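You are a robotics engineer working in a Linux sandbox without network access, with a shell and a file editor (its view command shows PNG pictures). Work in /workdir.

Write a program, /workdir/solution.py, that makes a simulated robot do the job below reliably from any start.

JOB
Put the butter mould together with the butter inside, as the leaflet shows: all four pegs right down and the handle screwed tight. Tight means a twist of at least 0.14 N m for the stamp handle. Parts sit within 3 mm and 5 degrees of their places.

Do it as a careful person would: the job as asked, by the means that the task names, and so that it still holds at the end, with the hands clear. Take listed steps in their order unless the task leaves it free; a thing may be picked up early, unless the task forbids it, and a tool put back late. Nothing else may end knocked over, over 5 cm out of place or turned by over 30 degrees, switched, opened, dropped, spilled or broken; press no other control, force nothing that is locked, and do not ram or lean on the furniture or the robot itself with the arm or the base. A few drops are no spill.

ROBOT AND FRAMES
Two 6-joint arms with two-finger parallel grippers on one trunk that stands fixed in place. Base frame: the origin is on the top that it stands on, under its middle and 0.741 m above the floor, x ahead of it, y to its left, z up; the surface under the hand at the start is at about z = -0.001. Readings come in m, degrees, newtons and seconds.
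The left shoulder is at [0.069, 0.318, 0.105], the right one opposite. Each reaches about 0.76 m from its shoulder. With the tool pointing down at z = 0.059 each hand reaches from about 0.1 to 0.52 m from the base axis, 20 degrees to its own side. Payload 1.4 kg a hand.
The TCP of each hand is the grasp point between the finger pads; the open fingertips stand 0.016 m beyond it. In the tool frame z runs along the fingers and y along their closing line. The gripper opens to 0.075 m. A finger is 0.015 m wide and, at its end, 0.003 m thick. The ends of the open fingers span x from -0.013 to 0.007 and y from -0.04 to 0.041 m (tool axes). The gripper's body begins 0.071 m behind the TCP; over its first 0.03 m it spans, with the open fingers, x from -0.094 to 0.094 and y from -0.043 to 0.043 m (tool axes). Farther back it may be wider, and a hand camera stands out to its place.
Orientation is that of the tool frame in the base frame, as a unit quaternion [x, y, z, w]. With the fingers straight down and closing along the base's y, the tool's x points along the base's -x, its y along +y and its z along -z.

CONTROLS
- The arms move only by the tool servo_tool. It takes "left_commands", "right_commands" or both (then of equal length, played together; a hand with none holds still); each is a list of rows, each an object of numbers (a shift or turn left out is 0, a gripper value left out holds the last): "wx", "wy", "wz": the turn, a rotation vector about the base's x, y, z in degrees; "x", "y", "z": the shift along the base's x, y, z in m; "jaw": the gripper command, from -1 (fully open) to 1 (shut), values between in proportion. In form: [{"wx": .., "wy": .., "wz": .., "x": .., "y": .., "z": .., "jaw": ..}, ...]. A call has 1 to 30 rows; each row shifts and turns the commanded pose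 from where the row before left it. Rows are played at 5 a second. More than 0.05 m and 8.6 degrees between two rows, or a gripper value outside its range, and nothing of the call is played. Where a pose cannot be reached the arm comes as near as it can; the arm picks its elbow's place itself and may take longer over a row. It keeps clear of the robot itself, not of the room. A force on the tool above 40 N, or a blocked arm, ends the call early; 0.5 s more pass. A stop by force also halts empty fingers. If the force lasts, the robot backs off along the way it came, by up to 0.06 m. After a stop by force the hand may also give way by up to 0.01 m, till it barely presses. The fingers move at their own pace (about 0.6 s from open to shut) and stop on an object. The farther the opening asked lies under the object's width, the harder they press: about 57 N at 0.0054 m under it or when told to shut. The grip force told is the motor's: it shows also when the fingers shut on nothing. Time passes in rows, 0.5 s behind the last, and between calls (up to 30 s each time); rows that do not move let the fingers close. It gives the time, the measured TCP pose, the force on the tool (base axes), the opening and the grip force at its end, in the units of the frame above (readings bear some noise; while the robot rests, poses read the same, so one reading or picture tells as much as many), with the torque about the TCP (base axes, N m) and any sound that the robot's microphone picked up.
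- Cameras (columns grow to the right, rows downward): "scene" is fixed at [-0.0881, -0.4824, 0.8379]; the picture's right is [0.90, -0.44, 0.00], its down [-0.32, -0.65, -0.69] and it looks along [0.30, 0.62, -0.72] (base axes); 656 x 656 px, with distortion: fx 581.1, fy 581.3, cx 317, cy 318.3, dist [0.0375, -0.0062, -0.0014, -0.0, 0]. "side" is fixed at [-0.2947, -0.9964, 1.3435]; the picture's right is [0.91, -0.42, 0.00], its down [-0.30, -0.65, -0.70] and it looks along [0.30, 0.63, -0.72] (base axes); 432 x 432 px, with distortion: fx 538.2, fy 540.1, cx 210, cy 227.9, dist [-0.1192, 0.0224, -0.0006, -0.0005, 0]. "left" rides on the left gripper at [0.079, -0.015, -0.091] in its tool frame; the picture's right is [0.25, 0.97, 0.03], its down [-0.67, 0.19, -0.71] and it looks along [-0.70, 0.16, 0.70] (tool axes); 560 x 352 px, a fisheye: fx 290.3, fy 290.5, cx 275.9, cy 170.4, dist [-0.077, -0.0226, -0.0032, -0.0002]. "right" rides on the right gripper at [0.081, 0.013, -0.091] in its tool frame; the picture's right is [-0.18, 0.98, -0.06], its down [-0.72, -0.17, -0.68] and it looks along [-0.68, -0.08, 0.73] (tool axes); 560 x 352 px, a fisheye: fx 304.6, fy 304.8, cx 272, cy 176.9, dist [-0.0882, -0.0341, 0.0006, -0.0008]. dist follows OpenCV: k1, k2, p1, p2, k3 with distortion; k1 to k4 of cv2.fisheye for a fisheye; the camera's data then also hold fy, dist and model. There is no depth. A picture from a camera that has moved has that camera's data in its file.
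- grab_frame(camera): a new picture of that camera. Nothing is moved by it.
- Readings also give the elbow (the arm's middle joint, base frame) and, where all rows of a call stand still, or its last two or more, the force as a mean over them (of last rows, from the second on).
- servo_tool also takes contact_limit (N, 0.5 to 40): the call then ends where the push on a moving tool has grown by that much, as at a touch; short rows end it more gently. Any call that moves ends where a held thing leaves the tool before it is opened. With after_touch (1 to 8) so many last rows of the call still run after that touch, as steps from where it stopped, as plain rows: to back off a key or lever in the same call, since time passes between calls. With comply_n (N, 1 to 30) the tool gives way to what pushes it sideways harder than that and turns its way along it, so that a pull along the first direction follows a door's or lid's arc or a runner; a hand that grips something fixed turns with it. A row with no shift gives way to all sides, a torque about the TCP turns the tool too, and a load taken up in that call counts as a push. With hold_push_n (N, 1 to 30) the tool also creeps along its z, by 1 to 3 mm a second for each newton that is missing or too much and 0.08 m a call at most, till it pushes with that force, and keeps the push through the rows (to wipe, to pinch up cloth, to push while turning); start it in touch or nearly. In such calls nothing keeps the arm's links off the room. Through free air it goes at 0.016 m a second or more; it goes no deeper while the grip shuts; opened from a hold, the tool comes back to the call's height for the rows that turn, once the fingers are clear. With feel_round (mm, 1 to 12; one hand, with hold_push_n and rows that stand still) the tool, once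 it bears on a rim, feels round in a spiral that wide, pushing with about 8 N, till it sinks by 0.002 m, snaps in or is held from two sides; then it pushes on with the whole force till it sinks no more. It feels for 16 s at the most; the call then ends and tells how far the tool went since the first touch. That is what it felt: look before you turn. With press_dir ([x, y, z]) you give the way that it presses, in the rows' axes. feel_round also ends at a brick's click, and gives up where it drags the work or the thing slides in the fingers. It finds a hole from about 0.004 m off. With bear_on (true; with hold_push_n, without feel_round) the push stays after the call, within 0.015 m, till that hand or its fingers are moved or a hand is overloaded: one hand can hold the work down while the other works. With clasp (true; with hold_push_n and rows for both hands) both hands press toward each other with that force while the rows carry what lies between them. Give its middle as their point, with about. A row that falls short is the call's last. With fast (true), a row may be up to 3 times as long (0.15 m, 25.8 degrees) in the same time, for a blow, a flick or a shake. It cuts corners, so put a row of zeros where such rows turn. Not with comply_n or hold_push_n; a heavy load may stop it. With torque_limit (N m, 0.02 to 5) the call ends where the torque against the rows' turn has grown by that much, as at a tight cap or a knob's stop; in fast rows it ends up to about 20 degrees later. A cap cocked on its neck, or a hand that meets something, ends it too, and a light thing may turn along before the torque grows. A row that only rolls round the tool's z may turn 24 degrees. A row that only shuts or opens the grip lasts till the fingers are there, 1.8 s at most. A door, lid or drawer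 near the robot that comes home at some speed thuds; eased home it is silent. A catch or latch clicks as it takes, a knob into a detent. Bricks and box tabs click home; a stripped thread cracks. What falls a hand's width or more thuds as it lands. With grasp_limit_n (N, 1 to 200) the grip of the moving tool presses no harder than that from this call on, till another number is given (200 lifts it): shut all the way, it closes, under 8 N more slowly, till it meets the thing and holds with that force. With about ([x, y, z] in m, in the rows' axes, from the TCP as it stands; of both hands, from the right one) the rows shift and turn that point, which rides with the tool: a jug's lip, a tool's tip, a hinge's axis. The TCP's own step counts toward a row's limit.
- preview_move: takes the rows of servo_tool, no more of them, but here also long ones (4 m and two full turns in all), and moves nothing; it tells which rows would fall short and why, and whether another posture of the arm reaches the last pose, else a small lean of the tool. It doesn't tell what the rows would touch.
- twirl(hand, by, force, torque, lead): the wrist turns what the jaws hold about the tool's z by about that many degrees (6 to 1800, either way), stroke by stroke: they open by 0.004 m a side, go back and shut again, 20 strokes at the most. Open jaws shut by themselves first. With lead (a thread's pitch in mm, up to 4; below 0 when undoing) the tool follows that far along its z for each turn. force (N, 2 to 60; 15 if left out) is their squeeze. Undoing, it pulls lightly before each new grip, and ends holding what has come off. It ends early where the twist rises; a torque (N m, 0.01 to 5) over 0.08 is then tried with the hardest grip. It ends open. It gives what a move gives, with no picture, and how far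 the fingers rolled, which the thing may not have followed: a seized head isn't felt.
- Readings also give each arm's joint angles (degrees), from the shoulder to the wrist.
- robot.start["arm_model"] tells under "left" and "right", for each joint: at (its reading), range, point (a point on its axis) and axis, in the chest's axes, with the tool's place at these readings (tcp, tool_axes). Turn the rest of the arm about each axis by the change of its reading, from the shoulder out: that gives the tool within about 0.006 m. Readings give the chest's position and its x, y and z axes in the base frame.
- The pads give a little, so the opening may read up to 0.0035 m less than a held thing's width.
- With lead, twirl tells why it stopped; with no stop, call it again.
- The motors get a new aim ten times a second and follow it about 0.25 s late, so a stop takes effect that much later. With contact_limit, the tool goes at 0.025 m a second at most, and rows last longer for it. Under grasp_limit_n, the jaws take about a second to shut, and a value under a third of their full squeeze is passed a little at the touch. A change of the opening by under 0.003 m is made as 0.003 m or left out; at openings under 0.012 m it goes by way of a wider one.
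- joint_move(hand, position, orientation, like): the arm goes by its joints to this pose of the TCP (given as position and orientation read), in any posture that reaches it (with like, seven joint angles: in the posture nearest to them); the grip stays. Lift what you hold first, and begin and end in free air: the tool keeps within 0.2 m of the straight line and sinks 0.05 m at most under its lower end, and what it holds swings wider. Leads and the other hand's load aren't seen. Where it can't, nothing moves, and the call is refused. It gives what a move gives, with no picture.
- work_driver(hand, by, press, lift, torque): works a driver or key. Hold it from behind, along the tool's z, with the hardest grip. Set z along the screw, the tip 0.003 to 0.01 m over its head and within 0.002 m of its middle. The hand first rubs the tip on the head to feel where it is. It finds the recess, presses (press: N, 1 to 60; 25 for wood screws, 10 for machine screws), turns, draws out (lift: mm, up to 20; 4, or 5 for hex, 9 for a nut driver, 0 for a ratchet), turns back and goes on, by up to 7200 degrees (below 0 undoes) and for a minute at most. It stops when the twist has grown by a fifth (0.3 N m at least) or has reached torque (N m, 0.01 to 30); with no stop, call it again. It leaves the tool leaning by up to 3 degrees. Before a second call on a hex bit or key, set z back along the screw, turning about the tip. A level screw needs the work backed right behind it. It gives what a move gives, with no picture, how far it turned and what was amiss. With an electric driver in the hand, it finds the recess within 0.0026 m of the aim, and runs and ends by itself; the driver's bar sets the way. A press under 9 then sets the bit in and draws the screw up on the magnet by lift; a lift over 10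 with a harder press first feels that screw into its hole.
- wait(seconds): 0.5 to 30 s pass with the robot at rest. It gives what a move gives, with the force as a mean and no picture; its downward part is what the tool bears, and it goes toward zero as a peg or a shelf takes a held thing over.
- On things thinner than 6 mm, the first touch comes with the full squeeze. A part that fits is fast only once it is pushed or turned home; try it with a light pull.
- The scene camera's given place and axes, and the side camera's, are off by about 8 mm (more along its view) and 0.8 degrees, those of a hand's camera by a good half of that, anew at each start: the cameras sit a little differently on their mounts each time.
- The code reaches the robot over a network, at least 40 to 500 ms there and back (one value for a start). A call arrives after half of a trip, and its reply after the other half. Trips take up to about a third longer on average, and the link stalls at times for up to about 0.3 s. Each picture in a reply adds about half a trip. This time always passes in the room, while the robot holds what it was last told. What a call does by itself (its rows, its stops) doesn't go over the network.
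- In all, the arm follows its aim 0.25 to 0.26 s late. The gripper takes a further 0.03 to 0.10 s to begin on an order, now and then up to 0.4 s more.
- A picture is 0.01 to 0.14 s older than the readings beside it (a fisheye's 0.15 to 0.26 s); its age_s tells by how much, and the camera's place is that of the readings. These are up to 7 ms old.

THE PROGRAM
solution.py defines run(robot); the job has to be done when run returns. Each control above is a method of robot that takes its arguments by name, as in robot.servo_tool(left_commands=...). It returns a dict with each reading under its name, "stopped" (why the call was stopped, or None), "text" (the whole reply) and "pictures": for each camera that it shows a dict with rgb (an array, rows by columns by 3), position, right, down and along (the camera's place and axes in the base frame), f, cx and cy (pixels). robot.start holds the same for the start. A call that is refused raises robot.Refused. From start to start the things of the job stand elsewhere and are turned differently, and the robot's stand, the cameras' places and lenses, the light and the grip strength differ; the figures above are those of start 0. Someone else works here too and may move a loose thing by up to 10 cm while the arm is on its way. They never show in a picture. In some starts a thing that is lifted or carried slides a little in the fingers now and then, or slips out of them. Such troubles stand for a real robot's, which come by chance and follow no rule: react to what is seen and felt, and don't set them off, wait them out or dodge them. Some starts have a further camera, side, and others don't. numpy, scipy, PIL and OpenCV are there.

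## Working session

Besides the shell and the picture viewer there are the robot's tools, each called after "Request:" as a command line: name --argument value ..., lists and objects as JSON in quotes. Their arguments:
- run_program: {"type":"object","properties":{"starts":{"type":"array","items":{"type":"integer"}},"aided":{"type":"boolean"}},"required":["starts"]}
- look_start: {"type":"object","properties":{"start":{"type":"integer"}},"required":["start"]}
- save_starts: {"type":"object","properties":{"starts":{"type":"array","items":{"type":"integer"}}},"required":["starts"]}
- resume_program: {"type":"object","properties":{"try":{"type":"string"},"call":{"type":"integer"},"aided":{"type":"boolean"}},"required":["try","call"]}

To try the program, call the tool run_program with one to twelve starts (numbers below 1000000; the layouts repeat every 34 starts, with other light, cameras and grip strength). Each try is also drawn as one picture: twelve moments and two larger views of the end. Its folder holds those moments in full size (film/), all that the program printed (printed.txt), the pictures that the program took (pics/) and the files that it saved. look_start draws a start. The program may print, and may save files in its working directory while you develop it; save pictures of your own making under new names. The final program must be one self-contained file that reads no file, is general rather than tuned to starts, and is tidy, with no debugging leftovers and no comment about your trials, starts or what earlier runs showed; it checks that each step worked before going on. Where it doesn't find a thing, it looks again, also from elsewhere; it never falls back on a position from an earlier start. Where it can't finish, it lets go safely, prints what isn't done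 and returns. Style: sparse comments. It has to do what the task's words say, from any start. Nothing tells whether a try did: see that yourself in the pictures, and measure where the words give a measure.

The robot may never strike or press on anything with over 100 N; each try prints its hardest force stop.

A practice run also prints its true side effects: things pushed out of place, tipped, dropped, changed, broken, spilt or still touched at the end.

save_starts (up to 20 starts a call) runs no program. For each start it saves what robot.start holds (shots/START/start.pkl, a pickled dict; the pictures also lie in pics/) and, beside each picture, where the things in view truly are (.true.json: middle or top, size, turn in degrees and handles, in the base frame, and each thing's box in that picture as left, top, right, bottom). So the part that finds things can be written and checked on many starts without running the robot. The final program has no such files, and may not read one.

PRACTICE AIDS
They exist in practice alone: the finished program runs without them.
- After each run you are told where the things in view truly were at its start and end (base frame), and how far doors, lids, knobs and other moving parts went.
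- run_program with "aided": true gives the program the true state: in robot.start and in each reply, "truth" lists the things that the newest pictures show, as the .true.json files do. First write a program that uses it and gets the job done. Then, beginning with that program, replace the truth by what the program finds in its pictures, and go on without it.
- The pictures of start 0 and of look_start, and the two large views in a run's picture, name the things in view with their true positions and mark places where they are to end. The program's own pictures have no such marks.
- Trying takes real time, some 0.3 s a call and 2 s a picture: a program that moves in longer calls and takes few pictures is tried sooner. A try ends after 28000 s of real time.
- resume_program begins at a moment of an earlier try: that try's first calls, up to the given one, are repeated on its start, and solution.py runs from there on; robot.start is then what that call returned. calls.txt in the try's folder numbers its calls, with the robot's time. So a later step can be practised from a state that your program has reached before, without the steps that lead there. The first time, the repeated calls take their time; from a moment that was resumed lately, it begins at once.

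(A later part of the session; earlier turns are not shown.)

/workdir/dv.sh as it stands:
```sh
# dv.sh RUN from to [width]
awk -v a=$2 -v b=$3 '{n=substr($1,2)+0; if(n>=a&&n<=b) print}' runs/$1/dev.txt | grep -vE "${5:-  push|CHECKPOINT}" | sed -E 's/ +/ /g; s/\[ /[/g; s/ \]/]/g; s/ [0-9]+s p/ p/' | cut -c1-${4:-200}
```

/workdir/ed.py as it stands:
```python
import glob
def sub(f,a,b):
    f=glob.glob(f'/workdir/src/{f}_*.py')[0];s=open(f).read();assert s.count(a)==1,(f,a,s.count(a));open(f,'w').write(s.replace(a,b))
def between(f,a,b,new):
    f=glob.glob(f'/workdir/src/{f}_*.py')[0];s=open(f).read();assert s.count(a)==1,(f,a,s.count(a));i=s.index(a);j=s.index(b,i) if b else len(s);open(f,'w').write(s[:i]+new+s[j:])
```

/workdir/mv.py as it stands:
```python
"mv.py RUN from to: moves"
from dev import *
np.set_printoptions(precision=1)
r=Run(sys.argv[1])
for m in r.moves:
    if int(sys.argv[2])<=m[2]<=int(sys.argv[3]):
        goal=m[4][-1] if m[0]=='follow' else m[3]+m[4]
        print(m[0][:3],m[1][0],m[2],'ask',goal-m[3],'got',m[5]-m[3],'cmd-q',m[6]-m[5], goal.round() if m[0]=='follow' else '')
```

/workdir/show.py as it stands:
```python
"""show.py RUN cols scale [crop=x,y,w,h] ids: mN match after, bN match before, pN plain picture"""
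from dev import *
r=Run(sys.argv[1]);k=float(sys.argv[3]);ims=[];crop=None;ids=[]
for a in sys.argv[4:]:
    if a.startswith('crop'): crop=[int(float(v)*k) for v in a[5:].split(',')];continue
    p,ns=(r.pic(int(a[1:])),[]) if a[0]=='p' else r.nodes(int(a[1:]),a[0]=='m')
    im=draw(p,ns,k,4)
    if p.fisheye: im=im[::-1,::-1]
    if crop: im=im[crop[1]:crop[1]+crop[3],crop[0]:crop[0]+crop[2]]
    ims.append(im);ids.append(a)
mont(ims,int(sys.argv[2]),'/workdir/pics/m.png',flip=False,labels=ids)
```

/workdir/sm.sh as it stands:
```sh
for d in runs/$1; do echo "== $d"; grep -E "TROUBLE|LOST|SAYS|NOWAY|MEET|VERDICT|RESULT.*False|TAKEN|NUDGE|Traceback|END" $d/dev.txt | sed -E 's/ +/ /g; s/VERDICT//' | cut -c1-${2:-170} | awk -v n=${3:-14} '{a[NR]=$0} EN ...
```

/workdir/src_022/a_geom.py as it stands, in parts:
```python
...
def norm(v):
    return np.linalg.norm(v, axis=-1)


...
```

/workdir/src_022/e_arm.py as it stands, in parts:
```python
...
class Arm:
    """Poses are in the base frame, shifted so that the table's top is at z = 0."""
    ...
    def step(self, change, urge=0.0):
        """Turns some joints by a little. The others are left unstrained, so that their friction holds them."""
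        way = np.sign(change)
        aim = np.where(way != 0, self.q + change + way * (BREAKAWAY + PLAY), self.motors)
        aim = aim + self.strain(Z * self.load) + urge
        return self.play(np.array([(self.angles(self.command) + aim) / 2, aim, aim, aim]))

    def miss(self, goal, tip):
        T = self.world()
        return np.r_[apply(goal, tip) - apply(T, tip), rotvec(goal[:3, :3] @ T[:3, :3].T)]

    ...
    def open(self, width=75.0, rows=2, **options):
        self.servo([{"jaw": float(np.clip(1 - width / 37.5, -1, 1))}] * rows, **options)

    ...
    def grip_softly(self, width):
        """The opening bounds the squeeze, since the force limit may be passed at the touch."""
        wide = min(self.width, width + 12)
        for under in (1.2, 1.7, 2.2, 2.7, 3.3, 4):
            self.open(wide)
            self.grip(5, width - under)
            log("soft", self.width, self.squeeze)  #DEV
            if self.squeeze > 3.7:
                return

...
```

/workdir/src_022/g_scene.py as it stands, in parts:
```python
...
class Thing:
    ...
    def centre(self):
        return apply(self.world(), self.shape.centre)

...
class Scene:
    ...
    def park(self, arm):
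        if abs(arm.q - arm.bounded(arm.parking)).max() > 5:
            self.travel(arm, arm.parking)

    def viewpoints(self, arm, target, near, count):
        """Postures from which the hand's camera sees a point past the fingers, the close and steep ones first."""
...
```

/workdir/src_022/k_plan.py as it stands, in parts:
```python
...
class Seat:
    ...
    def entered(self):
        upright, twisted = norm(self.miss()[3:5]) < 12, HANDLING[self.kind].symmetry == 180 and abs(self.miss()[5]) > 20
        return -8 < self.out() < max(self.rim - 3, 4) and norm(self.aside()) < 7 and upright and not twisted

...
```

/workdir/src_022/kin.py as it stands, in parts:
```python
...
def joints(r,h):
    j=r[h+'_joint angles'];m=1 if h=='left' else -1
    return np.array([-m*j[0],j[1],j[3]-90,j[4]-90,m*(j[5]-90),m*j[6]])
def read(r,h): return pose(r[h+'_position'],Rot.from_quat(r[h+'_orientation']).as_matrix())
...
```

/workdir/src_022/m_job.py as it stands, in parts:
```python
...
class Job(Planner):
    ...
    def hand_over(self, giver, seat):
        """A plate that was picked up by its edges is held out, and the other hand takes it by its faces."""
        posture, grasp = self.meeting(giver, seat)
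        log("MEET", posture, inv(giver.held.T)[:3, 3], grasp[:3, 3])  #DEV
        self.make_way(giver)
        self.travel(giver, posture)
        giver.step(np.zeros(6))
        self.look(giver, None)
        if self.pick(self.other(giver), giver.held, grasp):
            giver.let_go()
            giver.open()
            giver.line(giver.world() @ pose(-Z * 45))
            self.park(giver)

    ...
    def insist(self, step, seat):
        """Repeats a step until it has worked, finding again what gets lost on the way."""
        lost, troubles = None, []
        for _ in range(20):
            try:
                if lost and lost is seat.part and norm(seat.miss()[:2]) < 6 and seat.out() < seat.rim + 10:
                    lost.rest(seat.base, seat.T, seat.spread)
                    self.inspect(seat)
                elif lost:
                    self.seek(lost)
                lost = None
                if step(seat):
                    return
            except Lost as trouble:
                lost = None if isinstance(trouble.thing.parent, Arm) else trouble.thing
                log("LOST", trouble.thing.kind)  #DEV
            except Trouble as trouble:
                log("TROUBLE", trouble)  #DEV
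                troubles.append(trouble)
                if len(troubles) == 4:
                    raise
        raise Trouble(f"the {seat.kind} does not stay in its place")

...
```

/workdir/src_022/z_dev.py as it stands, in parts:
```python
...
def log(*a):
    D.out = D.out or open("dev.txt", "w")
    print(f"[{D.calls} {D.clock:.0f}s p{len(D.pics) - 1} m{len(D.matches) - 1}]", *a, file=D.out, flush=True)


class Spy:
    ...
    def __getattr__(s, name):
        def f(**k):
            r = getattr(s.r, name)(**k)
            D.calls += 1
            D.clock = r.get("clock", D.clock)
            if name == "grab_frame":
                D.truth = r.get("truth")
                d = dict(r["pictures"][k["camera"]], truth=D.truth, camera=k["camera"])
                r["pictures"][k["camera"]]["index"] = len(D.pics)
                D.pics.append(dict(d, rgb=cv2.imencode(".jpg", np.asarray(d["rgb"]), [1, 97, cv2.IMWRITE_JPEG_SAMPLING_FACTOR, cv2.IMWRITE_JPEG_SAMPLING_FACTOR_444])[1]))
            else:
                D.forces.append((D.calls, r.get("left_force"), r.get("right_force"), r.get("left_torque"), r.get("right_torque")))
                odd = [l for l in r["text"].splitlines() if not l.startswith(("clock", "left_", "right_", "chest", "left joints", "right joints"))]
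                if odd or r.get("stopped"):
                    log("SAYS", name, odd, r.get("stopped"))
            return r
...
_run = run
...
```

```bash
cd /workdir && for d in runs/023*; do echo $d; grep -E " G |broken|done" $d/dev.txt | sed -E 's/^\[[^]]*\] //; s/array//g; s/ +/ /g' | cut -c1-230; done
```

```text
runs/023_start2
G S1 0 (56.6) (53.5) (49.6) 49.6/6 49.6/4 49.6/6 49.6/4 49.6/5 49.3/6 49.3/7 50.7/2 49.6/6
G S1 3 (56.6) (53.5) (50.4) 50.4/5 49.6/8 50.1/6 50.7/3 50.7/5 50.4/5 50.1/5 50.7/4 50.7/4
G S1 -3 (56.6) (53.5) (50.4) 50.4/5 50.4/6 49.8/8 50.7/4 49.8/6 50.7/4 50.7/5 49.8/7 50.7/5
G S1 5 (56.6) (53.8) (50.4) 50.4/8 49.8/0 49.8/0
broken
runs/023_start3
G S1 0 (56.6) (53.8) (50.4) 50.4/4 48.7/10 49.7/5 50.4/4 49.4/5 49.2/7 49.2/7 50.6/3 50.4/4
G S1 3 (56.4) (53.3) (49.7) 49.7/7 50.4/5 50.9/3 50.6/4 50.4/5 50.9/3 50.6/4 49.9/7 50.6/5
G S1 -3 (56.6) (53.8) (50.6) 50.6/5 50.2/6 50.9/4 50.4/6 50.6/5 50.6/6 50.4/1 50.4/0 50.4/0
broken
runs/023_start31
G S1 0 (56.8) (53.6) (50.4) 50.4/4 48.5/10 49.7/5 49.2/6 49.0/8 50.6/3 49.5/5 49.7/6 49.7/6
G S1 3 (56.6) (53.6) (49.9) 49.9/6 50.6/4 49.7/8 50.6/5 49.7/7 50.1/6 50.6/3 50.6/5 49.7/8
G S1 -3 (56.6) (53.6) (50.4) 50.4/5 49.7/9 49.9/0 49.9/0
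broken
```

```bash
cd /workdir && python3 - <<'E'
from ed import *
sub('e','for under in (1.2, 1.7, 2.2, 2.7, 3.3, 4):','for under in (2, 2.6, 3.2, 4):')
sub('e','if self.squeeze > 3.7:','if self.squeeze > 3.4:')
E
for d in runs/0{11,12,13,14,15,16,17,18,19,22}*; do awk -v d=$d '/PLAN/{k=$6" "$7} /gripped/{g=$1 $2} /left the tool/{n++; if(n<3) print d, k, "grip", g, "slip", $1,$2}' $d/dev.txt; done; ls runs | grep -cE "^0(15|16|18|19|22)"
```

```text
runs/013_start23  grip  slip [816 1488s
runs/014_start2 end piece grip [205503s slip [207 510s
runs/015_start0 butter left grip [337688s slip [378 752s
runs/015_start0 stamp left grip [418810s slip [419 813s
runs/015_start13 end piece grip [8041298s slip [806 1304s
runs/015_start4 butter left grip [383936s slip [417 998s
runs/015_start8 butter right grip [343765s slip [390 851s
runs/016_start17 butter left grip [383986s slip [419 1056s
runs/016_start17 end piece grip [6541695s slip [674 1804s
runs/016_start22 long side grip [125342s slip [128 354s
runs/016_start30 butter right grip [332754s slip [372 828s
runs/016_start30 butter right grip [427931s slip [428 933s
runs/018_start15 butter left grip [344831s slip [378 899s
runs/018_start16 butter left grip [359806s slip [388 864s
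runs/018_start22 butter right grip [463852s slip [498 912s
runs/018_start30 butter right grip [372782s slip [373 785s
runs/018_start33 handle left grip [6291202s slip [631 1210s
runs/018_start6 butter left grip [370785s slip [405 859s
runs/019_start17 handle right grip [6141455s slip [616 1461s
runs/019_start20 butter right grip [359844s slip [395 926s
runs/019_start7 butter left grip [358818s slip [402 906s
runs/019_start7 butter left grip [439991s slip [467 1057s
runs/019_start8 butter right grip [4621044s slip [482 1092s
runs/019_start8 butter left grip [5061140s slip [507 1142s
runs/022_start28 long side grip [124360s slip [126 365s
runs/022_start32 butter left grip [365868s slip [390 924s
60
```

```bash
cd /workdir && sh dv.sh 022_start28 90 260 190 "  push|CHECKPOINT| look |settled"
```

```text
[91 p32 m158] find stamp True 0.99+0.86 [449.8 119. 15.] left err [-2.8 1. 1.]
[91 p32 m170] find handle True 0.94+0.85 [428.2 392.2 16.5] left err [-1.2 0.8 -0.5]
[93 p33 m176] find handle True 0.95+0.92 [425.6 393.4 18.] left err [1.4 -0.4 -2.]
[93 p33 m176] PLAN long side left tilt -0 cost 1.0 direct
[95 p34 m177] part 0.91/118 err [1.6 -1.7 -0.]
[97 p35 m178] part 0.92/129 err [1.4 -2. -0.2]
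[100 p35 m178] gripped 13.4 57.1 [-0.5 0.3 -0.8 -0.1 -0.1 -0.1]
[110 p39 m182] pecked [-0.3 -0. 5.3 0.2 0.5 0.2] [0.3 0. 0.] [-0.3, -0.8, 0.9] true [-1.2 -36.3 57.] t1 err [-1.2 0.5 -0.3]
[111 p39 m182] pushed [0.6 -0. -0.1 -0. -0. -0.1]
[116 p40 m183] RESULT long side True 0.89/129 [0.5 1. 0.7 0.4 0.1 0.4] true [-0.2 -36.2 52.] t0 err [-0.7 -0.3 -0.7]
[116 p40 m183] PLAN long side left tilt -0 cost 0.7 direct
[118 p41 m184] part 0.93/119 err [2. -0.5 -0.2]
[120 p42 m185] part 0.90/100 err [2.5 -0.9 -0.1]
[124 p42 m185] gripped 13.3 56.6 [1.2 0.2 -0.2 -0.2 0.7 0.8]
[126 p42 m185] SAYS servo_tool ['stopped in row 9 (left hand): the held thing left the tool; the commanded pose is now the measured one'] stopped in row 9 (left hand): the held thing left th
[126 p42 m185] LOST long side
[129 p43 m209] find long side True 0.89+0.90 [301.9 442.1 30.] left err [2.1 -1.1 -1.]
[131 p44 m233] find long side True 0.88+0.92 [301.6 442.4 30.] left err [2.4 -1.4 -1.]
[131 p44 m233] PLAN long side left tilt -15 cost 133.6 direct
[133 p45 m234] part 0.97/117 err [0.6 -0.6 -0.8]
[135 p46 m235] part 0.96/118 err [0.7 0.5 -0.3]
[137 p46 m235] SAYS servo_tool ['stops so far: 1, the hardest at 40 N', 'stopped in row 12 (left hand): the force on the tool passed its limit at 40 N (the readings are from after the stop);
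[138 p46 m235] SAYS servo_tool ['stops so far: 1, the hardest at 40 N'] None
[139 p46 m235] SAYS servo_tool ['stops so far: 1, the hardest at 40 N'] None
[139 p46 m235] LOST long side
[140 p46 m235] SAYS servo_tool ['stops so far: 1, the hardest at 40 N'] None
[141 p47 m259] find long side True 0.89+0.93 [303.6 441.8 29.7] left err [0.4 0.2 -0.7]
[142 p47 m259] SAYS servo_tool ['stops so far: 1, the hardest at 40 N'] None
[143 p48 m283] find long side True 0.85+0.94 [302.7 441.1 30.5] left err [1.3 0.9 -1.5]
[143 p48 m283] PLAN long side left tilt -15 cost 133.1 direct
[144 p48 m283] SAYS servo_tool ['stops so far: 1, the hardest at 40 N'] None
[145 p49 m284] part 0.97/118 err [1. 0.5 -1.6]
[146 p49 m284] SAYS servo_tool ['stops so far: 1, the hardest at 40 N'] None
[147 p50 m285] part 0.97/127 err [1. 0.6 -1.5]
[148 p50 m285] SAYS servo_tool ['stops so far: 1, the hardest at 40 N'] None
[149 p50 m285] SAYS servo_tool ['stops so far: 1, the hardest at 40 N'] None
[150 p50 m285] SAYS servo_tool ['stops so far: 1, the hardest at 40 N'] None
[151 p50 m285] SAYS servo_tool ['stops so far: 1, the hardest at 40 N'] None
[152 p50 m285] SAYS servo_tool ['stops so far: 1, the hardest at 40 N'] None
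[153 p50 m285] SAYS servo_tool ['stops so far: 1, the hardest at 40 N'] None
[153 p50 m285] gripped 63.2 57.2 [0.1 -0.4 0.1 0.1 -0.1 0.4]
[154 p50 m285] SAYS servo_tool ['stops so far: 1, the hardest at 40 N'] None
[154 p50 m285] MEET [-63.7 -16.7 68.5 -141.6 17.3 90.9] [-45.8 11.1 32.] [24.2 -0. 17.3]
[155 p50 m285] SAYS servo_tool ['stops so far: 1, the hardest at 40 N'] None
[156 p50 m285] SAYS servo_tool ['stops so far: 1, the hardest at 40 N'] None
[157 p50 m285] SAYS servo_tool ['stops so far: 1, the hardest at 40 N'] None
[158 p50 m285] SAYS servo_tool ['stops so far: 1, the hardest at 40 N'] None
[160 p51 m286] SAYS servo_tool ['stops so far: 1, the hardest at 40 N'] None
[161 p52 m287] part 0.89/77 err [-0.3 4.5 -1.3]
[162 p52 m287] SAYS servo_tool ['stops so far: 1, the hardest at 40 N'] None
[163 p53 m288] part 0.87/100 err [-4.2 2.2 -3.]
[164 p53 m288] SAYS servo_tool ['stops so far: 1, the hardest at 40 N'] None
[165 p53 m288] SAYS servo_tool ['stops so far: 1, the hardest at 40 N'] None
[166 p53 m288] SAYS servo_tool ['stops so far: 1, the hardest at 40 N'] None
[167 p53 m288] SAYS servo_tool ['stops so far: 1, the hardest at 40 N'] None
[168 p53 m288] SAYS servo_tool ['stops so far: 1, the hardest at 40 N'] None
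[169 p53 m288] SAYS servo_tool ['stops so far: 1, the hardest at 40 N'] None
[170 p53 m288] SAYS servo_tool ['stops so far: 1, the hardest at 40 N'] None
[171 p53 m288] SAYS servo_tool ['stops so far: 1, the hardest at 40 N'] None
[171 p53 m288] gripped 13.4 57.4 [-0.2 1.2 -3.3 0.9 -1. -0.2]
[172 p53 m288] SAYS servo_tool ['stops so far: 1, the hardest at 40 N'] None
[173 p53 m288] SAYS servo_tool ['stops so far: 1, the hardest at 40 N'] None
[174 p53 m288] SAYS servo_tool ['stops so far: 1, the hardest at 40 N'] None
[175 p53 m288] SAYS servo_tool ['stops so far: 1, the hardest at 40 N'] None
[177 p54 m289] SAYS servo_tool ['stops so far: 1, the hardest at 40 N'] None
[179 p55 m290] SAYS servo_tool ['stops so far: 1, the hardest at 40 N'] None
[180 p55 m290] SAYS servo_tool ['stops so far: 1, the hardest at 40 N'] None
[181 p55 m290] SAYS servo_tool ['stops so far: 1, the hardest at 40 N'] None
[183 p56 m291] SAYS servo_tool ['stops so far: 1, the hardest at 40 N'] None
[184 p56 m291] SAYS servo_tool ['stops so far: 1, the hardest at 40 N'] None
[185 p56 m291] SAYS servo_tool ['stops so far: 1, the hardest at 40 N'] None
[186 p56 m291] SAYS servo_tool ['stops so far: 1, the hardest at 40 N'] None
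[187 p56 m291] SAYS servo_tool ['stops so far: 1, the hardest at 40 N'] None
[188 p56 m291] SAYS servo_tool ['stops so far: 1, the hardest at 40 N'] None
[189 p56 m291] SAYS servo_tool ['stops so far: 1, the hardest at 40 N'] None
[190 p56 m291] SAYS servo_tool ['stops so far: 1, the hardest at 40 N'] None
[191 p56 m291] SAYS servo_tool ['stops so far: 1, the hardest at 40 N'] None
[192 p57 m292] pecked [4.9 -0.3 8.7 1.8 -0.2 0.7] [4.9 -1.4 0.] [2.6, 5.3, 3.3] true [4.3 35.6 60.] t1 err [-0.6 0.2 -0.7]
[193 p57 m292] SAYS servo_tool ['stops so far: 1, the hardest at 40 N'] None
[194 p57 m292] SAYS servo_tool ['stops so far: 1, the hardest at 40 N'] None
[196 p58 m293] SAYS servo_tool ['stops so far: 1, the hardest at 40 N'] None
[197 p58 m293] SAYS servo_tool ['stops so far: 1, the hardest at 40 N'] None
[198 p58 m293] SAYS servo_tool ['stops so far: 1, the hardest at 40 N'] None
[199 p58 m293] SAYS servo_tool ['stops so far: 1, the hardest at 40 N'] None
[200 p58 m293] SAYS servo_tool ['stops so far: 1, the hardest at 40 N'] None
[201 p58 m293] SAYS servo_tool ['stops so far: 1, the hardest at 40 N'] None
[202 p58 m293] SAYS servo_tool ['stops so far: 1, the hardest at 40 N'] None
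[203 p58 m293] SAYS servo_tool ['stops so far: 1, the hardest at 40 N'] None
[204 p58 m293] SAYS servo_tool ['stops so far: 1, the hardest at 40 N'] None
[205 p59 m294] pecked [2.3 -2. 11. 1.3 0.3 0.4] [2.7 -1.2 0.] [1.9, 5.1, 3.0] true [1.4 34.3 62.] t1 err [-1.1 0.4 -1.]
[206 p59 m294] SAYS servo_tool ['stops so far: 1, the hardest at 40 N'] None
[207 p59 m294] SAYS servo_tool ['stops so far: 1, the hardest at 40 N'] None
[208 p59 m294] SAYS servo_tool ['stops so far: 1, the hardest at 40 N'] None
[209 p59 m294] SAYS servo_tool ['stops so far: 1, the hardest at 40 N'] None
[211 p60 m295] SAYS servo_tool ['stops so far: 1, the hardest at 40 N'] None
[212 p60 m295] SAYS servo_tool ['stops so far: 1, the hardest at 40 N'] None
[213 p60 m295] SAYS servo_tool ['stops so far: 1, the hardest at 40 N'] None
[214 p60 m295] SAYS servo_tool ['stops so far: 1, the hardest at 40 N'] None
[215 p60 m295] SAYS servo_tool ['stops so far: 1, the hardest at 40 N'] None
[216 p60 m295] SAYS servo_tool ['stops so far: 1, the hardest at 40 N'] None
[217 p60 m295] SAYS servo_tool ['stops so far: 1, the hardest at 40 N'] None
[218 p60 m295] SAYS servo_tool ['stops so far: 1, the hardest at 40 N'] None
[219 p60 m295] SAYS servo_tool ['stops so far: 1, the hardest at 40 N'] None
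[220 p61 m296] pecked [3.1 -2.4 16.3 1.9 -0.1 0.2] [2.9 -1.1 0.] [1.3, 2.1, 0.2] true [2.5 33.4 68.] t1 err [-0.6 0.2 -0.3]
[221 p61 m296] SAYS servo_tool ['stops so far: 1, the hardest at 40 N'] None
[222 p61 m296] SAYS servo_tool ['stops so far: 1, the hardest at 40 N'] None
[223 p61 m296] SAYS servo_tool ['stops so far: 1, the hardest at 40 N'] None
[224 p61 m296] SAYS servo_tool ['stops so far: 1, the hardest at 40 N'] None
[226 p62 m297] SAYS servo_tool ['stops so far: 1, the hardest at 40 N'] None
[227 p62 m297] SAYS servo_tool ['stops so far: 1, the hardest at 40 N'] None
[228 p62 m297] SAYS servo_tool ['stops so far: 1, the hardest at 40 N'] None
[229 p62 m297] SAYS servo_tool ['stops so far: 1, the hardest at 40 N'] None
[230 p62 m297] SAYS servo_tool ['stops so far: 1, the hardest at 40 N'] None
[231 p62 m297] SAYS servo_tool ['stops so far: 1, the hardest at 40 N'] None
[232 p62 m297] SAYS servo_tool ['stops so far: 1, the hardest at 40 N'] None
[233 p62 m297] SAYS servo_tool ['stops so far: 1, the hardest at 40 N'] None
[234 p62 m297] SAYS servo_tool ['stops so far: 1, the hardest at 40 N'] None
[235 p63 m298] pecked [0.1 -0.5 2.8 1.5 1. 0.3] [0.2 -1.1 0.] [1.6, 3.6, 0.1] true [-0.8 36.1 54.] t1 err [-1.4 0.7 -0.8]
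[236 p63 m298] SAYS servo_tool ['stops so far: 1, the hardest at 40 N'] None
[236 p63 m298] pushed [1.3 -0.5 1.4 1.5 0.5 0.3]
[237 p63 m298] SAYS servo_tool ['stops so far: 1, the hardest at 40 N'] None
[238 p63 m298] SAYS servo_tool ['stops so far: 1, the hardest at 40 N'] None
[239 p63 m298] SAYS servo_tool ['stops so far: 1, the hardest at 40 N'] None
[240 p63 m298] SAYS servo_tool ['stops so far: 1, the hardest at 40 N'] None
[241 p64 m299] RESULT long side False 0.82/88 [0.7 -1. 2.7 -0.2 0.5 0.] true [4.2 36.6 52.] t0 err [3.2 0.9 -2.7]
[242 p64 m299] SAYS servo_tool ['stops so far: 1, the hardest at 40 N'] None
[243 p64 m299] SAYS servo_tool ['stops so far: 1, the hardest at 40 N'] None
[244 p65 m300] RESULT long side False 0.87/123 [4. -0.8 3. 0. 0.4 0.1] true [4.2 36.6 52.] t0 err [-0.1 0.7 -3.]
[245 p65 m300] SAYS servo_tool ['stops so far: 1, the hardest at 40 N'] None
[246 p66 m301] RESULT long side False 0.80/126 [5.5 0.1 6.2 -0. -0.7 0.1] true [4.2 36.6 52.] t0 err [-0.9 -0.1 -6.1]
[246 p66 m301] PLAN long side left tilt -0 cost 0.0 direct
[247 p66 m301] SAYS servo_tool ['stops so far: 1, the hardest at 40 N'] None
[248 p67 m302] part 0.82/110 err [-1.1 8.2 -6.8]
[249 p67 m302] SAYS servo_tool ['stops so far: 1, the hardest at 40 N'] None
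[250 p68 m303] part 0.84/131 err [-1.6 3.6 -6.7]
[251 p68 m303] SAYS servo_tool ['stops so far: 1, the hardest at 40 N'] None
[252 p68 m303] SAYS servo_tool ['stops so far: 1, the hardest at 40 N'] None
[253 p68 m303] SAYS servo_tool ['stops so far: 1, the hardest at 40 N'] None
[253 p68 m303] gripped 13.3 57.0 [-0. 0.3 0.6 -0.3 0.2 -0.3]
[254 p68 m303] SAYS servo_tool ['stops so far: 1, the hardest at 40 N'] None
[254 p68 m303] pushed [2.3 -0.6 6.3 -0.4 0.1 -0.2]
[255 p68 m303] SAYS servo_tool ['stops so far: 1, the hardest at 40 N'] None
[256 p68 m303] SAYS servo_tool ['stops so far: 1, the hardest at 40 N'] None
[257 p68 m303] SAYS servo_tool ['stops so far: 1, the hardest at 40 N'] None
[258 p68 m303] SAYS servo_tool ['stops so far: 1, the hardest at 40 N'] None
[259 p69 m304] RESULT long side False 0.90/126 [1.1 -0.4 5. 0.9 1.3 0.2] true [4.3 35.6 52.] t0 err [2.5 -0.1 -5.]
[260 p69 m304] SAYS servo_tool ['stops so far: 1, the hardest at 40 N'] None
```

```bash
cd /workdir && python3 - <<'E'
from ed import *
sub('z','"left joints", "right joints"))]','"left joints", "right joints", "stops so far"))]')
E
sed -i 's/\${5:-  push|CHECKPOINT}/${5:-  push|CHECKPOINT}|N.\\] None/' dv.sh; cat dv.sh; sh dv.sh 022_start32 365 400 190 "  push|CHECKPOINT"; sh dv.sh 022_start4 100 135 190 "  push|CHECKPOINT" | head -24
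```

```text
# dv.sh RUN from to [width]
awk -v a=$2 -v b=$3 '{n=substr($1,2)+0; if(n>=a&&n<=b) print}' runs/$1/dev.txt | grep -vE "${5:-  push|CHECKPOINT}|N.\] None" | sed -E 's/ +/ /g; s/\[ /[/g; s/ \]/]/g; s/ [0-9]+s p/ p/' | cut -c1-${4:-200}
[365 p93 m286] soft 49.8 4.3
[365 p93 m286] gripped 49.8 4.3 [0.3 0.1 -1.1 0.1 -0. -0.2]
[368 p94 m287] look 0.00 slack [0. 0. 0. 0. 0. 0.] | butter 0.80/106 [2.3 -0.4 -1.8 0.1 -2.1 0.8]
[371 p94 m287] pushed [0.7 0.3 0.1 0. -0. -0.]
[375 p94 m287] PLAN butter left tilt 10 cost 0.7 direct
[379 p95 m288] look 0.97 slack [-0.2 -0. -0.1 0. 0.1 0.] | butter 0.97/122 [-3.2 0.4 0.7 0. -0. -0.7]
[379 p95 m288] part 0.97/122 err [-1.9 5.8 -0.7]
[381 p96 m289] look 0.97 slack [0. -0.4 -0.5 0.1 -0. -0.] | butter 0.97/135 [0.1 0.4 0.5 0. 0. -0.]
[381 p96 m289] part 0.97/135 err [-1.6 5.9 -1.2]
[386 p96 m289] soft 51.2 1.3
[388 p96 m289] soft 50.0 3.7
[390 p96 m289] SAYS servo_tool ['stopped in row 2 (left hand): the held thing left the tool; the commanded pose is now the measured one'] stopped in row 2 (left hand): the held thing left th
[390 p96 m289] soft 49.8 4.3
[390 p96 m289] gripped 49.8 4.3 [-0.9 0.3 -1.2 -0.3 0. 0.]
[393 p97 m290] look 0.91 slack [-0.2 -0. -0.2 -0. -0.1 0.] | board 0.89/70 [-2.2 0.2 -0. -0. 0. 0.] | butter 0.75/124 [-1. -0.1 -3. 0.3 2. -0.8]
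[395 p98 m291] look 0.88 slack [0.2 0. -0.1 0.1 0.1 -0.] | board 0.87/59 [0.3 -0. 0. 0. -0. -0.] | butter 0.78/124 [0. -0.4 -0.2 -0.6 -0.2 0.1]
[397 p99 m292] look 0.84 slack [-0. 0.2 -0.3 0. 0. -0.] | board 0.86/59 [0. -0.2 0. 0. -0. 0.] | butter 0.82/124 [0. -0. -0. -0. -0. 0.1]
[397 p99 m292] settled [-0.8 -0.2 57.9 0.1 -0.7 0.4] true [-2. -0.3 111.] t3 err [-0.9 -0. 1.1]
[102 p35 m175] gripped 13.3 57.0 [-0.9 -0.5 -0. 0.2 -0.2 -0.1]
[105 p35 m175] LOST long side
[108 p36 m199] find long side False 0.05+0.69 [355.8 192.5 88.7] None err [-2.8 4.5 -36.7]
[110 p37 m223] find long side False 0.06+0.77 [355.8 192.5 88.7] None err [-2.8 4.5 -36.7]
[112 p38 m247] find long side False 0.05+0.66 [355.8 192.5 88.7] None err [-2.8 4.5 -36.7]
[114 p39 m253] find long side False -0.16+0.29 [355.8 192.5 88.7] None err [-2.8 4.5 -36.7]
[116 p40 m277] find long side False 0.06+0.76 [355.8 192.5 88.7] None err [-2.8 4.5 -36.7]
[120 p41 m301] find long side False 0.22+0.88 [355.8 192.5 88.7] None err [-2.8 4.5 -36.7]
[123 p42 m325] find long side False 0.12+0.69 [355.8 192.5 88.7] None err [-2.8 4.5 -36.7]
[125 p43 m325] find long side False 0.00+0.00 [355.8 192.5 88.7] None err [-2.8 4.5 -36.7]
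[127 p44 m349] find long side False 0.06+0.37 [355.8 192.5 88.7] None err [-2.8 4.5 -36.7]
[129 p45 m373] find long side False 0.09+0.55 [355.8 192.5 88.7] None err [-2.8 4.5 -36.7]
[132 p46 m397] find long side False 0.20+0.65 [355.8 192.5 88.7] None err [-2.8 4.5 -36.7]
[134 p47 m397] find long side False 0.00+0.00 [355.8 192.5 88.7] None err [-2.8 4.5 -36.7]
```

```bash
cd /workdir && python3 mv.py 022_start28 176 192 | cut -c1-190; python3 mv.py 022_start28 135 138 | cut -c1-190; python3 show.py 022_start28 2 1.4 m235 m285 m291 m292
```

```text
fol r 177 ask [  0.7  -2.5  17.9 -16.2  -1.7  -0.5] got [  0.   -0.3  14.6 -13.6  -0.4  -0.3] cmd-q [ 1.3 -3.4  3.9 -3.8 -2.  -0.9] [ 65.  34. -15. -58.  13.  13.]
ste r 179 ask [ 0.   0.   0.   0.5  0.8 -0.5] got [-0.4  0.5 -1.7  2.1  1.9  0.1] cmd-q [ 0.3 -0.9  1.5 -1.2 -0.1 -1.2] 
ste r 180 ask [ 0.  -0.9  2.8 -2.7 -0.2 -0.7] got [-0.2 -0.1  1.4 -1.8 -0.1 -0.7] cmd-q [ 0.3 -2.4  3.  -2.9 -1.4 -1. ] 
ste r 181 ask [ 0.   0.   0.   0.4  0.5 -0.2] got [-0.2  0.  -0.8  1.   1.  -0.2] cmd-q [ 0.2 -1.   1.3 -1.   0.  -1. ] 
ste r 183 ask [ 0.  -1.6  4.1 -3.7 -0.3  0. ] got [-0.5  0.   1.1 -1.5 -0.   0. ] cmd-q [ 0.3 -3.   3.9 -3.6 -1.  -0.1] 
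ste r 184 ask [ 2.  -2.4  3.9 -2.9 -4.   0.8] got [ 1.6 -0.5  1.3 -1.3 -2.9  1.4] cmd-q [ 1.3 -4.   4.1 -3.6 -1.8  0. ] 
ste r 185 ask [ 0.  -0.9  0.8  0.   0.  -0.7] got [ 0.  -0.   0.1  0.   0.1 -0.5] cmd-q [ 0.6 -3.   2.2 -1.2 -0.5 -1.1] 
ste r 186 ask [ 0.  -0.6  0.   0.7  0.   0. ] got [ 0.   0.1 -1.3  1.8  0.   0. ] cmd-q [ 0.3 -2.7  1.9 -1.5 -0.5 -0.4] 
ste r 187 ask [ 0.   0.   0.   0.   0.  -0.2] got [-0.   0.  -1.   0.1  0.  -0.1] cmd-q [ 0.3 -1.   1.5 -1.3 -0.5 -1. ] 
ste r 188 ask [ 0.  -1.7  4.4 -3.1  0.   0. ] got [-0.1 -0.1  1.6 -1.   0.   0. ] cmd-q [ 0.3 -3.7  4.3 -4.1 -0.5 -0.4] 
ste r 189 ask [ 0.  -1.7  3.1 -2.3  0.  -0.3] got [-0.1 -0.   0.4 -0.5 -0.  -0.1] cmd-q [ 0.4 -3.8  4.1 -3.9 -0.4 -1.2] 
ste r 190 ask [ 0.  -1.7  2.6 -1.8  0.3 -0.3] got [ 0.  -0.   0.6 -0.8  0.7 -0.4] cmd-q [ 0.2 -3.7  3.5 -3.1  0.  -0.8] 
fol r 191 ask [ 0.8 -1.9  4.5 -3.8 -2.3  0.5] got [ 0.1 -0.2  1.1 -1.5 -0.3  0.8] cmd-q [ 1.3 -3.   4.1 -3.5 -2.6  0.3] [ 65.  34. -12. -61.  13.  14.]
fol l 137 ask [  0.2   4.3   6.4 -12.7  -1.8  -0.4] got [-0.8 -0.   0.6  0.2  2.1 -0.4] cmd-q [-0.2  0.   0.   0.   0.1 -0. ] [  3.   8.  31. -36.  13. -75.]
fol l 138 ask [ 0.1 -1.4 -8.2  9.6  0.  -0.1] got [ 0.  -0.7 -7.6  9.2 -0.2  0. ] cmd-q [ 0.1 -1.7 -1.2  0.9  0.2 -0.1] [  2.   3.  17. -13.  17. -76.]
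```

View /workdir/pics/m.png

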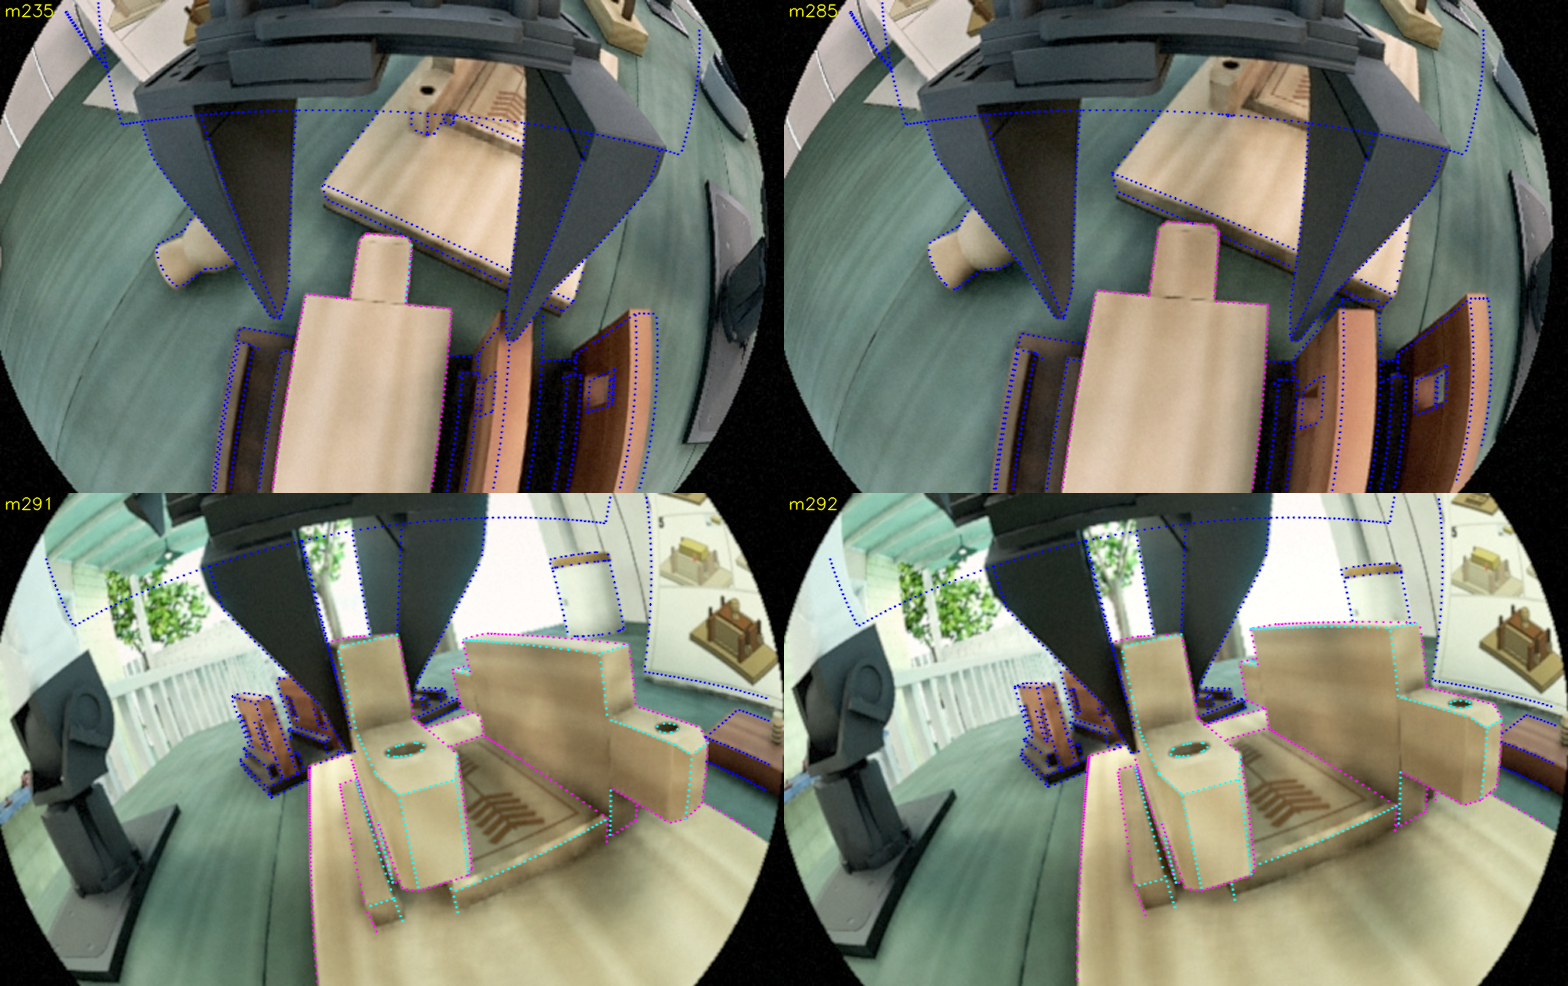

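```bash
cd /workdir && python3 - <<'E'
from ed import *
sub('g','''            self.travel(arm, arm.parking)
''','''            self.travel(arm, arm.parking)
            arm.relax()
''')
sub('e','''    def miss(self, goal, tip):''','''    def relax(self):
        self.step(np.zeros(6))

    def miss(self, goal, tip):''')
import re
s=open('src/m_job.py').read().replace('.step(np.zeros(6))','.relax()');open('src/m_job.py','w').write(s)
sub('m','''        arm.relax()
        out = seat.out() * (not seat.fall)
''','''        sinks = seat.fall or way[2] and seat.entered() and part.kind != "peg"
        arm.relax()
        out = 0 if sinks else seat.out()
''')
sub('k','max(self.rim - 3, 4)','max(self.rim - 3, 3.3)')
sub('m','''norm(seat.miss()[:2]) < 6 and seat.out() < seat.rim + 10:''','''norm(seat.miss()[:2]) < 25:''')
E
cat > x13.py <<'E'


def experiment(robot):
    rng = np.random.default_rng(int(abs(robot.start["left_position"][0] * 1e5 + robot.start["right_position"][1] * 1e6)) + SEED)
    plan = dict(zip(rng.choice(PICKS, DROPS, replace=False), rng.uniform(0.1, 1.1, DROPS)))
    log("INJECT", plan)
    _travel, _play, _servo, state = Job.travel, Arm.play, Arm.servo, {}

    def travel(job, arm, *a, **k):
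        if arm.held and len(job.seats) - 1 in plan:
            state["at"] = plan.pop(len(job.seats) - 1)
        return _travel(job, arm, *a, **k)

    def play(arm, joints, **k):
        if "at" in state:
            joints, state["open"] = joints[:max(int(state.pop("at") * len(joints)), 3)], True
        return _play(arm, joints, **k)

    def servo(arm, rows, **k):
        if state.pop("open", 0):
            log("DROP", arm.held.kind, arm.held.centre())
            rows[-min(2, len(rows))]["jaw"] = max(1 - (arm.width + 12) / 37.5, -1)
        return _servo(arm, rows, **k)
    Job.travel, Arm.play, Arm.servo = travel, play, servo
    _run(robot)


SEED, DROPS, PICKS = 0, 4, 11
E
sed -i 's/TROUBLE|LOST|/TROUBLE|DROP|LOST|/' sm.sh; python3 build.py exp x13.py
```

```text
2306 lines
```

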